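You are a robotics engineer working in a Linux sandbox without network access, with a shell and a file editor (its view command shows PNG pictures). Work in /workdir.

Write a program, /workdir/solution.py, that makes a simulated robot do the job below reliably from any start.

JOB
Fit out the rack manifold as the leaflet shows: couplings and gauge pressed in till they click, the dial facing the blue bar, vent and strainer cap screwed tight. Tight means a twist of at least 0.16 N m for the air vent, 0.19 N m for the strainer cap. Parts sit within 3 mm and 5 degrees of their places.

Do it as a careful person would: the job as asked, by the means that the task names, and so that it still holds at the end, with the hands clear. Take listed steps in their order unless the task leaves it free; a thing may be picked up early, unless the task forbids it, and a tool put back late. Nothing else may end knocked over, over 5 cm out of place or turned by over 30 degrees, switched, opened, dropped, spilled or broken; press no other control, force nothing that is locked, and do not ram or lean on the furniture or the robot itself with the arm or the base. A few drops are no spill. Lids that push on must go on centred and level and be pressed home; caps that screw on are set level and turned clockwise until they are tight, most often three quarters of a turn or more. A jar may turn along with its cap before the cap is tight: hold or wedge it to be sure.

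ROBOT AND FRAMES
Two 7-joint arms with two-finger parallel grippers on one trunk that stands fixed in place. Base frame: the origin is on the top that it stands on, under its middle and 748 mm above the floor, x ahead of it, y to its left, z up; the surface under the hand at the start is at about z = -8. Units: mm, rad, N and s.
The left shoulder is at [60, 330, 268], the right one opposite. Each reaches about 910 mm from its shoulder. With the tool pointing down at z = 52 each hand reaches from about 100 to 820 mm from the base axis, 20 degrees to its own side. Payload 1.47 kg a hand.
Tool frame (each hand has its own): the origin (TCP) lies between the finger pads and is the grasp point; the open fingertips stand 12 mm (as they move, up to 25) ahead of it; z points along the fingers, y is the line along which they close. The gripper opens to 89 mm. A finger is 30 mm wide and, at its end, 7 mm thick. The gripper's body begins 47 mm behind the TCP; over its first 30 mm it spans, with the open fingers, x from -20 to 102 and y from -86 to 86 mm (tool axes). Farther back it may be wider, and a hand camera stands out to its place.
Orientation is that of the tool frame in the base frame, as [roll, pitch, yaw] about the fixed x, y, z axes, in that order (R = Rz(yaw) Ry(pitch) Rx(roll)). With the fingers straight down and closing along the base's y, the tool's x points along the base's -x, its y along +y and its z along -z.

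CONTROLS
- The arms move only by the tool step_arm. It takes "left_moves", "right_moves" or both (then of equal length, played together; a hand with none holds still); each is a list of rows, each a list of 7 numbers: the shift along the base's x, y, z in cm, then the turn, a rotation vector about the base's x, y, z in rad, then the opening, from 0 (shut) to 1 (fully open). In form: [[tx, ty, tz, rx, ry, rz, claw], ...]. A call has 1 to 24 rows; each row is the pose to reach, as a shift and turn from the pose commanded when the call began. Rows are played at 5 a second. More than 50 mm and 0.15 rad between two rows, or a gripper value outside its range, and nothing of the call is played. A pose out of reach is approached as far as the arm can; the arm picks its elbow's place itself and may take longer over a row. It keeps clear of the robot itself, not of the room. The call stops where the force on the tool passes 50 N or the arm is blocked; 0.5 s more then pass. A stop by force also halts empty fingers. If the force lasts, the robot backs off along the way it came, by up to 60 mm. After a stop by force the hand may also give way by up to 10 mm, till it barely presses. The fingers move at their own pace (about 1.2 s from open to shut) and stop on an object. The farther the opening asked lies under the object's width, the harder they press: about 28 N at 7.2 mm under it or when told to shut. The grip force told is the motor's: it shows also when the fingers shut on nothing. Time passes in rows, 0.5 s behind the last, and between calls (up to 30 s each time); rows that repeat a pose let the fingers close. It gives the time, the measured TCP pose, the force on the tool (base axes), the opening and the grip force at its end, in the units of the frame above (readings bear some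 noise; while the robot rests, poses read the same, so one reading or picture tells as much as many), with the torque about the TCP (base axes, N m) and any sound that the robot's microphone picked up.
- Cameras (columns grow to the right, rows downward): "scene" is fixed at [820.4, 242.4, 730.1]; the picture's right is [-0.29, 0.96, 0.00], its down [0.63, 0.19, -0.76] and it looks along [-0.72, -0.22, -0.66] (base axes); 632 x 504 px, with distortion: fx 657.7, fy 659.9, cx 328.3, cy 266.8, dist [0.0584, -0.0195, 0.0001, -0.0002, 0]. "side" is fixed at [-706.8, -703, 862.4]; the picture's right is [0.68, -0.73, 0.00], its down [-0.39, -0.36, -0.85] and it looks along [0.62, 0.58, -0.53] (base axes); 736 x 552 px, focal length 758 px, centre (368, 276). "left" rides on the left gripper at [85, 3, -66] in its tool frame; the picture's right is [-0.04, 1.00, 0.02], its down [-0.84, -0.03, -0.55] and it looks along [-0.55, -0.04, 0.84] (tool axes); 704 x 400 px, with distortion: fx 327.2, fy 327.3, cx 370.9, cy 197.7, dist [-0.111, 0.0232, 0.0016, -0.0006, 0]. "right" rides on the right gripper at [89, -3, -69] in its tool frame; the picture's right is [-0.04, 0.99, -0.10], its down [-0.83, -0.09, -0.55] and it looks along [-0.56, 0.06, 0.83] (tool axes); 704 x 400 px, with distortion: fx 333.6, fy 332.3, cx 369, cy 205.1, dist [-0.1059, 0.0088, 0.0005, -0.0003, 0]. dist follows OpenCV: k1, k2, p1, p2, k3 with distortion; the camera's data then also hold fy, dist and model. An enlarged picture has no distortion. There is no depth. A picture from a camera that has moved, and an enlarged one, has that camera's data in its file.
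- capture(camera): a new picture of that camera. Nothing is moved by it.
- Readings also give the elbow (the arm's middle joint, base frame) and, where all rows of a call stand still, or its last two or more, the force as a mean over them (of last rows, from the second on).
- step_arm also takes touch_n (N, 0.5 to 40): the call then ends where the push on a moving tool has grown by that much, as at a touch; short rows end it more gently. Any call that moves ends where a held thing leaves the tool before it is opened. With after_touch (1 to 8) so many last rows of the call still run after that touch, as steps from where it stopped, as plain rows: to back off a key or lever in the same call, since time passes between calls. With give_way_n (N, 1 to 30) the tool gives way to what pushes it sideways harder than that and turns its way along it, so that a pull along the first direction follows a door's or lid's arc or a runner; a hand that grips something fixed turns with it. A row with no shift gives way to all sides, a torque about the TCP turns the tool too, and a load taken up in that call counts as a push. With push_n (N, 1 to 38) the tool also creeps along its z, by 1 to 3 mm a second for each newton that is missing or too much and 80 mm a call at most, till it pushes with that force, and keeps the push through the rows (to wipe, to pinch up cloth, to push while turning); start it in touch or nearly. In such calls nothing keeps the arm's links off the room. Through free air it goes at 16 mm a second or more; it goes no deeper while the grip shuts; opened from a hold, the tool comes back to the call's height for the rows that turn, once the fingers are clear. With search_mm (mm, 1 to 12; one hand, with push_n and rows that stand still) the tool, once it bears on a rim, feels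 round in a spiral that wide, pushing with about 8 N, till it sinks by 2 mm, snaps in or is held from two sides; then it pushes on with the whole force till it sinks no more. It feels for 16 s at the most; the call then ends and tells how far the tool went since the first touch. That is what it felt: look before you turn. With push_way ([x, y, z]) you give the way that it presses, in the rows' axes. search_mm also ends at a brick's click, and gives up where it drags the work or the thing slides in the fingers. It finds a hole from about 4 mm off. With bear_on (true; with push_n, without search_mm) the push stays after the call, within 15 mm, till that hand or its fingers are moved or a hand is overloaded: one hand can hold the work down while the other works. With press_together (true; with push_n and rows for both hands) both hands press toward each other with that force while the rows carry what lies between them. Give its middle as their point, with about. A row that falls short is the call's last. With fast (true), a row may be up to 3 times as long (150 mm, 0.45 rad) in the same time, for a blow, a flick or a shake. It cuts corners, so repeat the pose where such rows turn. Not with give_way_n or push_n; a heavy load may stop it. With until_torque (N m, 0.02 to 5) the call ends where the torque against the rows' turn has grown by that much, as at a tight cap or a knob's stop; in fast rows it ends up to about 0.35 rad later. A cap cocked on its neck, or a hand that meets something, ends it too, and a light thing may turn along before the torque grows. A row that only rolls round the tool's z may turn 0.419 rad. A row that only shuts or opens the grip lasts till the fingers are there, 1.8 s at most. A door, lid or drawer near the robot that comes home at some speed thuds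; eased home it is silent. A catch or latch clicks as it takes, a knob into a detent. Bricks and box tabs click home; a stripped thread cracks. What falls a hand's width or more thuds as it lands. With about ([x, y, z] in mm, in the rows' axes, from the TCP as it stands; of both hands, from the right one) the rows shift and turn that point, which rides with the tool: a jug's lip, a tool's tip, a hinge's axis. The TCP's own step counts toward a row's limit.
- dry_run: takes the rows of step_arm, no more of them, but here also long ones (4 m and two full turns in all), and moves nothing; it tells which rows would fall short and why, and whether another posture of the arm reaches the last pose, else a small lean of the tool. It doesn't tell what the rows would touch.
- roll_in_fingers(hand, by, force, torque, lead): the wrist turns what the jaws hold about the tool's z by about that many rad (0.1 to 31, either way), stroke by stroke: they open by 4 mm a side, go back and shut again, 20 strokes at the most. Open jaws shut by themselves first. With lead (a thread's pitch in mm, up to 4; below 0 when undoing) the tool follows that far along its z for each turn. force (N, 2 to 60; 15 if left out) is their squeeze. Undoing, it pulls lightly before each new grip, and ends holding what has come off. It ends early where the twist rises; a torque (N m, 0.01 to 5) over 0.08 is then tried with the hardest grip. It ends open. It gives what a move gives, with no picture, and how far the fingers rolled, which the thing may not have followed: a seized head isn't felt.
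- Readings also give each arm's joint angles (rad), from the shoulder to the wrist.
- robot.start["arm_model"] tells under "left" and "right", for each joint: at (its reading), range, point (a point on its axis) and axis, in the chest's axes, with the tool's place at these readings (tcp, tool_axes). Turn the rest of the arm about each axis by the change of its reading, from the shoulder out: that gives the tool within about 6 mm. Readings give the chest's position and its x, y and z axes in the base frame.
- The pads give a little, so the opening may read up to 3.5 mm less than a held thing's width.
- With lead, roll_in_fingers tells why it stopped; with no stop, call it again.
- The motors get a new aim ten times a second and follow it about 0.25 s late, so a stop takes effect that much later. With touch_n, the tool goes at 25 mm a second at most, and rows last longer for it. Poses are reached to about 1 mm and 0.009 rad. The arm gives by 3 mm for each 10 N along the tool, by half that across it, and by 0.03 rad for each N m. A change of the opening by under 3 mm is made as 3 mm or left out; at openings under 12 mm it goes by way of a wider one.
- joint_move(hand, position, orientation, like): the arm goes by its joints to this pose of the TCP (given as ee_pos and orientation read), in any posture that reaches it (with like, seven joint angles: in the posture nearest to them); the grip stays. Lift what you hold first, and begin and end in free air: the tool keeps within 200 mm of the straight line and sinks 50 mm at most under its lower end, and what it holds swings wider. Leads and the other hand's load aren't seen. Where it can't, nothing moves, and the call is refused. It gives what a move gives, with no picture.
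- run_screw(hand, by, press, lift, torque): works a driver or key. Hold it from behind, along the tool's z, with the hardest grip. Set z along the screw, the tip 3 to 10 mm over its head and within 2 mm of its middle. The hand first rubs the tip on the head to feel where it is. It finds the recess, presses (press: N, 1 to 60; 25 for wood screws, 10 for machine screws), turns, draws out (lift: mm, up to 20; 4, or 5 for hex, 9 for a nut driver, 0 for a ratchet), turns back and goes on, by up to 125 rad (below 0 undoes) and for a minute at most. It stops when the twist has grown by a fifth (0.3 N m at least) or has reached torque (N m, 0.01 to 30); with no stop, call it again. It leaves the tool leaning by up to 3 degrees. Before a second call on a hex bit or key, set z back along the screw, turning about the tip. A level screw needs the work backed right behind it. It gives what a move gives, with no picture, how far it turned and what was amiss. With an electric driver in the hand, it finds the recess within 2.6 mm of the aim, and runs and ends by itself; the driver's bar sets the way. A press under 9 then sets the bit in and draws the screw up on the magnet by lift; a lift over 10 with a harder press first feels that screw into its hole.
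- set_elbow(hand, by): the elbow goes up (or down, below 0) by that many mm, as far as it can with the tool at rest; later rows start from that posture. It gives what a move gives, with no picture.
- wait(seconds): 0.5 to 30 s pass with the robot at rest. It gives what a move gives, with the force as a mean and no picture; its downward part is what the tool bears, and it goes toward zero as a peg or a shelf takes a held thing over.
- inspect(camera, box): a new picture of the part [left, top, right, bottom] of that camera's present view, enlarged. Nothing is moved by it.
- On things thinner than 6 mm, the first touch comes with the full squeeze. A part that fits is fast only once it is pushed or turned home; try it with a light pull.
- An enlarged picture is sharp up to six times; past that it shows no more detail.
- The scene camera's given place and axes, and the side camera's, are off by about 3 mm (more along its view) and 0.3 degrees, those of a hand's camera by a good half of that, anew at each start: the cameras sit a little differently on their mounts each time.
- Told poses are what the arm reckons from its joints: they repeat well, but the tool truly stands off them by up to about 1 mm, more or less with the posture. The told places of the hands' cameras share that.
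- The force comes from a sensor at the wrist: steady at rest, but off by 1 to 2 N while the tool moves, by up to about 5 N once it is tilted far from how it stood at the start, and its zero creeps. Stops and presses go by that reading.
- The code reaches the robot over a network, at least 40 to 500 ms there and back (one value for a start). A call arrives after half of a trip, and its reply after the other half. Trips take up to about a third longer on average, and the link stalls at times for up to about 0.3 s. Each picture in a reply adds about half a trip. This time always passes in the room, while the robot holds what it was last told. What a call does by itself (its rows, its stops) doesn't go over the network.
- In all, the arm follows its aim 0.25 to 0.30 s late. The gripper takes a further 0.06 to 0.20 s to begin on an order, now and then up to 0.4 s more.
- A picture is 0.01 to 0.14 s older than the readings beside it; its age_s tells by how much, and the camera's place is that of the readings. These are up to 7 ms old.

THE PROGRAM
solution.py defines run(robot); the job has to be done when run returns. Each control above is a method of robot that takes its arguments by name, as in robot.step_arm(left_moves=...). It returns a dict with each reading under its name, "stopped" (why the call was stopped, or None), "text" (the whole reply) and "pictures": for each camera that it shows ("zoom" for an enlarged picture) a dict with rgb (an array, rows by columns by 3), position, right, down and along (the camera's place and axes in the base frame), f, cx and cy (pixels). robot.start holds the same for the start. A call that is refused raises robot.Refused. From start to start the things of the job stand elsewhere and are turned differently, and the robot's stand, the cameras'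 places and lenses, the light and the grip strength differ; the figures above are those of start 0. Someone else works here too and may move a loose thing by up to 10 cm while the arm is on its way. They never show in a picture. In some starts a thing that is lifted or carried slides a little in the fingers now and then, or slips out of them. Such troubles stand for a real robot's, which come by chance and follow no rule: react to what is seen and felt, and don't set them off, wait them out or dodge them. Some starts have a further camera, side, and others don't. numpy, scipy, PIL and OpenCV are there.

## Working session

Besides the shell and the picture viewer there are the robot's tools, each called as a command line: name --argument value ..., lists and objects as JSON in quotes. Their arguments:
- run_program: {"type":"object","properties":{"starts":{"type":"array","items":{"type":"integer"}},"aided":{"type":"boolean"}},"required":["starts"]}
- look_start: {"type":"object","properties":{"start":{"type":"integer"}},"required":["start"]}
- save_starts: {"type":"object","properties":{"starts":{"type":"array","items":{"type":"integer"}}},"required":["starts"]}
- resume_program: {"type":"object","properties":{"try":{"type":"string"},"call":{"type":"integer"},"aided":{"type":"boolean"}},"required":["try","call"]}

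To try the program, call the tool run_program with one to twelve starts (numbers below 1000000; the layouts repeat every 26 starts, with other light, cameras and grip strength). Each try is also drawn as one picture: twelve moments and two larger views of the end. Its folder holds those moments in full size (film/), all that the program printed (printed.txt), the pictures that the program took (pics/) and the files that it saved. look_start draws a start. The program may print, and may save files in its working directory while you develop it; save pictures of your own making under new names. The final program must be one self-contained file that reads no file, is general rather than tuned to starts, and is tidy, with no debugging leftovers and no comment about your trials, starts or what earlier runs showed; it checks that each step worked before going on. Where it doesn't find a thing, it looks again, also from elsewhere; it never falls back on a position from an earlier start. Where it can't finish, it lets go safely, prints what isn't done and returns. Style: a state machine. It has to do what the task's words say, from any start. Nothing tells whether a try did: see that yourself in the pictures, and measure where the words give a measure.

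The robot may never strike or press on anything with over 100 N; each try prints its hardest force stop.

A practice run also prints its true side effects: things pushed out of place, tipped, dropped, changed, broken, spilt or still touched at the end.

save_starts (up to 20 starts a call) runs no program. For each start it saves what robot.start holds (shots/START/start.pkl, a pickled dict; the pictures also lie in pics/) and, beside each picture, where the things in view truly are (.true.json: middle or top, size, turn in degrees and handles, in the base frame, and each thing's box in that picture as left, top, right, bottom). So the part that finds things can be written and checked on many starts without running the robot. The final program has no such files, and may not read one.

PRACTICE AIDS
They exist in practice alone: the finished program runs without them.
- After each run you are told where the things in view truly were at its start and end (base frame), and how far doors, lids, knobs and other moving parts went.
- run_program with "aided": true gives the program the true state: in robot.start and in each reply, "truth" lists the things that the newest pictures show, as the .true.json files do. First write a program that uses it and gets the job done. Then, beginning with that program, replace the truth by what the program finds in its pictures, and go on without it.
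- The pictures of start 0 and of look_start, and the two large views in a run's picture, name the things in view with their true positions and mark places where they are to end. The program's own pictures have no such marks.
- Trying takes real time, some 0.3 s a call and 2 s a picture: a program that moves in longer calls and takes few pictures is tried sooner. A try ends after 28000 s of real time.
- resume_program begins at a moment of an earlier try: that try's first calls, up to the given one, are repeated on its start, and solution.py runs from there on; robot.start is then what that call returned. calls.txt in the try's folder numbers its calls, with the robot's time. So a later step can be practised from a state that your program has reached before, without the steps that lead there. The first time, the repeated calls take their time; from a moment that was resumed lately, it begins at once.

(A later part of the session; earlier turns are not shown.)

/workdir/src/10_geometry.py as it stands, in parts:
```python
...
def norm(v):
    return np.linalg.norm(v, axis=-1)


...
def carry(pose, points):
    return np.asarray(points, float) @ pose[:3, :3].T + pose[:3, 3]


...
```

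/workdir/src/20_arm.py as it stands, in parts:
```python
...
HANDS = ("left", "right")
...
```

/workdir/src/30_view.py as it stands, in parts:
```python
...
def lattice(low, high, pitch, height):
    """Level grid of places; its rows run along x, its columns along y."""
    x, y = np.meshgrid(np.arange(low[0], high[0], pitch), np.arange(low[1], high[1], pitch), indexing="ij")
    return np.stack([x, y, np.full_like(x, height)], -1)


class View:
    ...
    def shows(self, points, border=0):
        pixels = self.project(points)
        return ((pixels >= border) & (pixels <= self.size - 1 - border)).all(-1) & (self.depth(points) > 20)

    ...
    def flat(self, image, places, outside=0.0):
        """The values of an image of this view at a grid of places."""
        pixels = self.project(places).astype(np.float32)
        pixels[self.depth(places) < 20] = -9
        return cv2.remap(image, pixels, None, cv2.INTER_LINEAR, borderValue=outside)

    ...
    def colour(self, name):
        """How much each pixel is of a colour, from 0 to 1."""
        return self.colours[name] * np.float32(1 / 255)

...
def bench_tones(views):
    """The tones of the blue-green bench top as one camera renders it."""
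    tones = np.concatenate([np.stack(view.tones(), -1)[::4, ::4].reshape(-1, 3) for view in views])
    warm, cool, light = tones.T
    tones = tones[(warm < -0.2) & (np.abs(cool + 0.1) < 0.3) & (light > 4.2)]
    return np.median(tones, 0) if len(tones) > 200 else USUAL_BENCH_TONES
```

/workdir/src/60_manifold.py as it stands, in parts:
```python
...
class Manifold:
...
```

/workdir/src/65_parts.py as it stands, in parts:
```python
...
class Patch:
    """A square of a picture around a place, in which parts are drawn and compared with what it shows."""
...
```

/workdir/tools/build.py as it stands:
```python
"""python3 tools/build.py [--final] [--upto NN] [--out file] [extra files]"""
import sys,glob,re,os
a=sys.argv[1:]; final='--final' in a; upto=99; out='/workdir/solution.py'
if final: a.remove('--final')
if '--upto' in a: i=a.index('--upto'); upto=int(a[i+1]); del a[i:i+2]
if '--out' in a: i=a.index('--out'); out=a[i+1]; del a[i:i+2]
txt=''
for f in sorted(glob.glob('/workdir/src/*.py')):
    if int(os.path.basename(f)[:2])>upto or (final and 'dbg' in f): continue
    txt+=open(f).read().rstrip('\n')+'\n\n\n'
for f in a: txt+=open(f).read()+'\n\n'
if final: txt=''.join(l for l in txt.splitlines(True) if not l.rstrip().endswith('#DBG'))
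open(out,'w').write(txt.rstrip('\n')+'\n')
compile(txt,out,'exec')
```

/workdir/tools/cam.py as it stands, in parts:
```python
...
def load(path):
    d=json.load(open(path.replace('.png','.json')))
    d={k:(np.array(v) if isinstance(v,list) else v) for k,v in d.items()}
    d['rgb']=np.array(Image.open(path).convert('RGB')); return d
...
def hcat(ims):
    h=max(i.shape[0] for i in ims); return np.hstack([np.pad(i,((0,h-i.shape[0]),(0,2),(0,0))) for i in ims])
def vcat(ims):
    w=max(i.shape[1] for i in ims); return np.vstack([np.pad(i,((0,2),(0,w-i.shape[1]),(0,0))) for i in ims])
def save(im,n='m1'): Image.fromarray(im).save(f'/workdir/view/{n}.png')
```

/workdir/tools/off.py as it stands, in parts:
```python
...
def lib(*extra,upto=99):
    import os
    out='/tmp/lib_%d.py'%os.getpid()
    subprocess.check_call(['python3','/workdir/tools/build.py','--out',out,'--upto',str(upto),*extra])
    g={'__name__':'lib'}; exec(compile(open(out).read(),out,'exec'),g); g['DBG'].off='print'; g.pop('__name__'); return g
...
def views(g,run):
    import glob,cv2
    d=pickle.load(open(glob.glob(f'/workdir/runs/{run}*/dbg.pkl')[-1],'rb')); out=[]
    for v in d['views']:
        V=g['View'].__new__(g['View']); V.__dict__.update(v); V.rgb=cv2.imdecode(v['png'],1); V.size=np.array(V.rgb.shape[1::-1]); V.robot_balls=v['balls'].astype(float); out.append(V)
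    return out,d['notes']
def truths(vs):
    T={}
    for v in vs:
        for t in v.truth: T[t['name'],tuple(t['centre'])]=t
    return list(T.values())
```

View /workdir/view/m1.png

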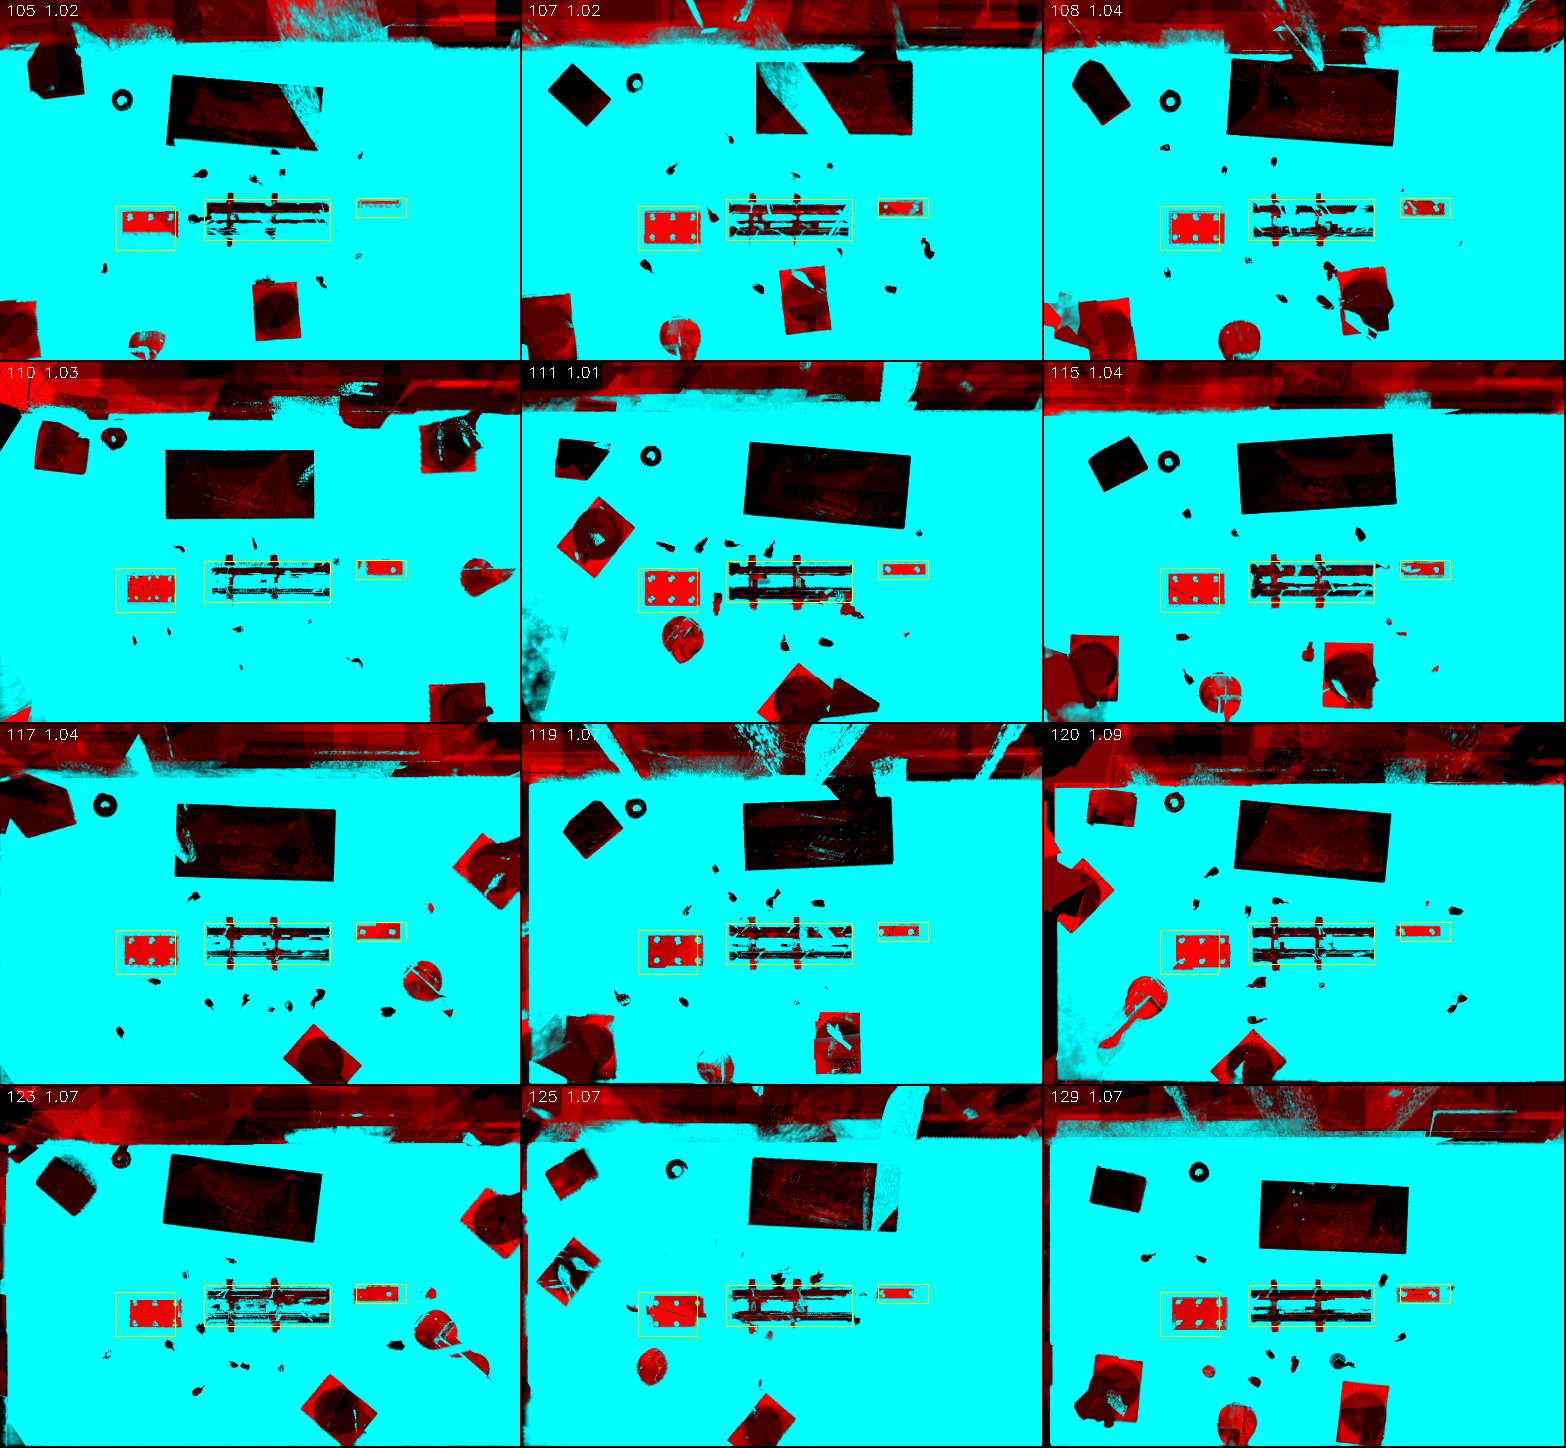

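```bash
cd /workdir && rm -f view/* && cat > /tmp/a.py <<'E'
import sys,time; sys.path.insert(0,'/workdir/tools')
from off import *; from cam import *
g=lib(); globals().update(g)
MF=pickle.load(open('/workdir/tools/manifolds.pkl','rb')); ims=[]
COL=dict(red=(255,0,0),blue=(0,0,255),green=(0,255,0),brass=(255,200,0),bench=(0,130,130),dark=(0,0,0),pale=(230,230,230))
def cls(v): return sum(v.colour(k)[...,None]*np.array(c) for k,c in COL.items()).clip(0,255).astype(np.uint8)
for st in MF:
    vs,_=views(g,'025_start%d'%int(st)); M=Manifold(*MF[st][0]); T=truths(vs)
    tones={c:bench_tones([v for v in vs if v.camera==c]) for c in {v.camera for v in vs}}
    P=carry(M.pose,lattice([-450,-150],[450,150],1,15)); L=[]
    for v in vs:
        v.bench_tones=tones[v.camera]; v.pose=v.told@MF[st][1][v.camera]
        if v.camera in HANDS: L.append(np.where(v.shows(P),v.flat(v.colour('dark'),P),np.nan))
    import warnings; warnings.simplefilter('ignore')
    d=cv2.morphologyEx((np.nanmedian(L,0)>.5).astype(np.uint8),cv2.MORPH_CLOSE,np.ones((5,5))); d=cv2.morphologyEx(ndimage.binary_fill_holes(d).astype(np.uint8),cv2.MORPH_OPEN,np.ones((31,31)))
    n,l,s,c=cv2.connectedComponentsWithStats(d)
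    print(st,'%.3f'%M.scale,[(int(b[1]-450),int(b[1]+b[3]-450),int(b[0]-150),int(b[0]+b[2]-150)) for b in s[1:] if b[4]>3000],{k[0]:np.round(t,2).tolist() for k,t in tones.items() if k in HANDS} if 0 else '')
    row=[]
    for nm in('strainer cap','mesh strainer','air vent','push-in gauge','blue port coupling'):
        t=[t for t in T if t['name']==nm][0]; c=np.array(t['centre'])
        v=min([v for v in vs if v.camera in HANDS and any(q['name']==nm and q['centre']==t['centre'] for q in v.truth) and v.shows(c,20)] or vs,key=lambda v:norm(v.eye-c))
        p=Patch(v,np.zeros((4,4)),c,45,.6); px=p.pixels.astype(np.float32)
        row+=[cv2.remap(v.rgb,px,None,1)[10:-10],cv2.remap(cls(v),px,None,1)[10:-10]]
    ims.append(hcat(row))
save(vcat(ims))
E
python3 /tmp/a.py
```

```text
105 1.022 [(-354, -206, -65, 27), (244, 363, 7, 53)] 
107 1.022 [(-355, -206, -66, 27), (243, 363, 6, 53)] 
108 1.039 [(-356, -205, -67, 27), (241, 366, 7, 54), (277, 361, -150, -66)] 
110 1.030 [(-354, -204, -66, 29), (243, 365, 7, 54)] 
111 1.015 [(-354, -206, -66, 28), (-304, -198, -150, -88), (244, 363, 7, 53)] 
115 1.038 [(-356, -205, -67, 29), (159, 305, -150, -90), (230, 365, 7, 56)] 
117 1.038 [(-355, -204, -67, 28), (244, 366, 7, 54), (382, 450, -150, -45)] 
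119 1.072 [(-356, -202, -67, 28), (240, 368, 4, 54)] 
120 1.091 [(-450, -370, -150, -88), (-358, -200, -69, 29), (241, 368, 7, 55)] 
123 1.073 [(-358, -201, -69, 30), (243, 369, 7, 56)] 
125 1.066 [(-358, -201, -68, 30), (243, 367, 7, 54)] 
129 1.073 [(-359, -203, -68, 28), (241, 369, 5, 53)] 
```

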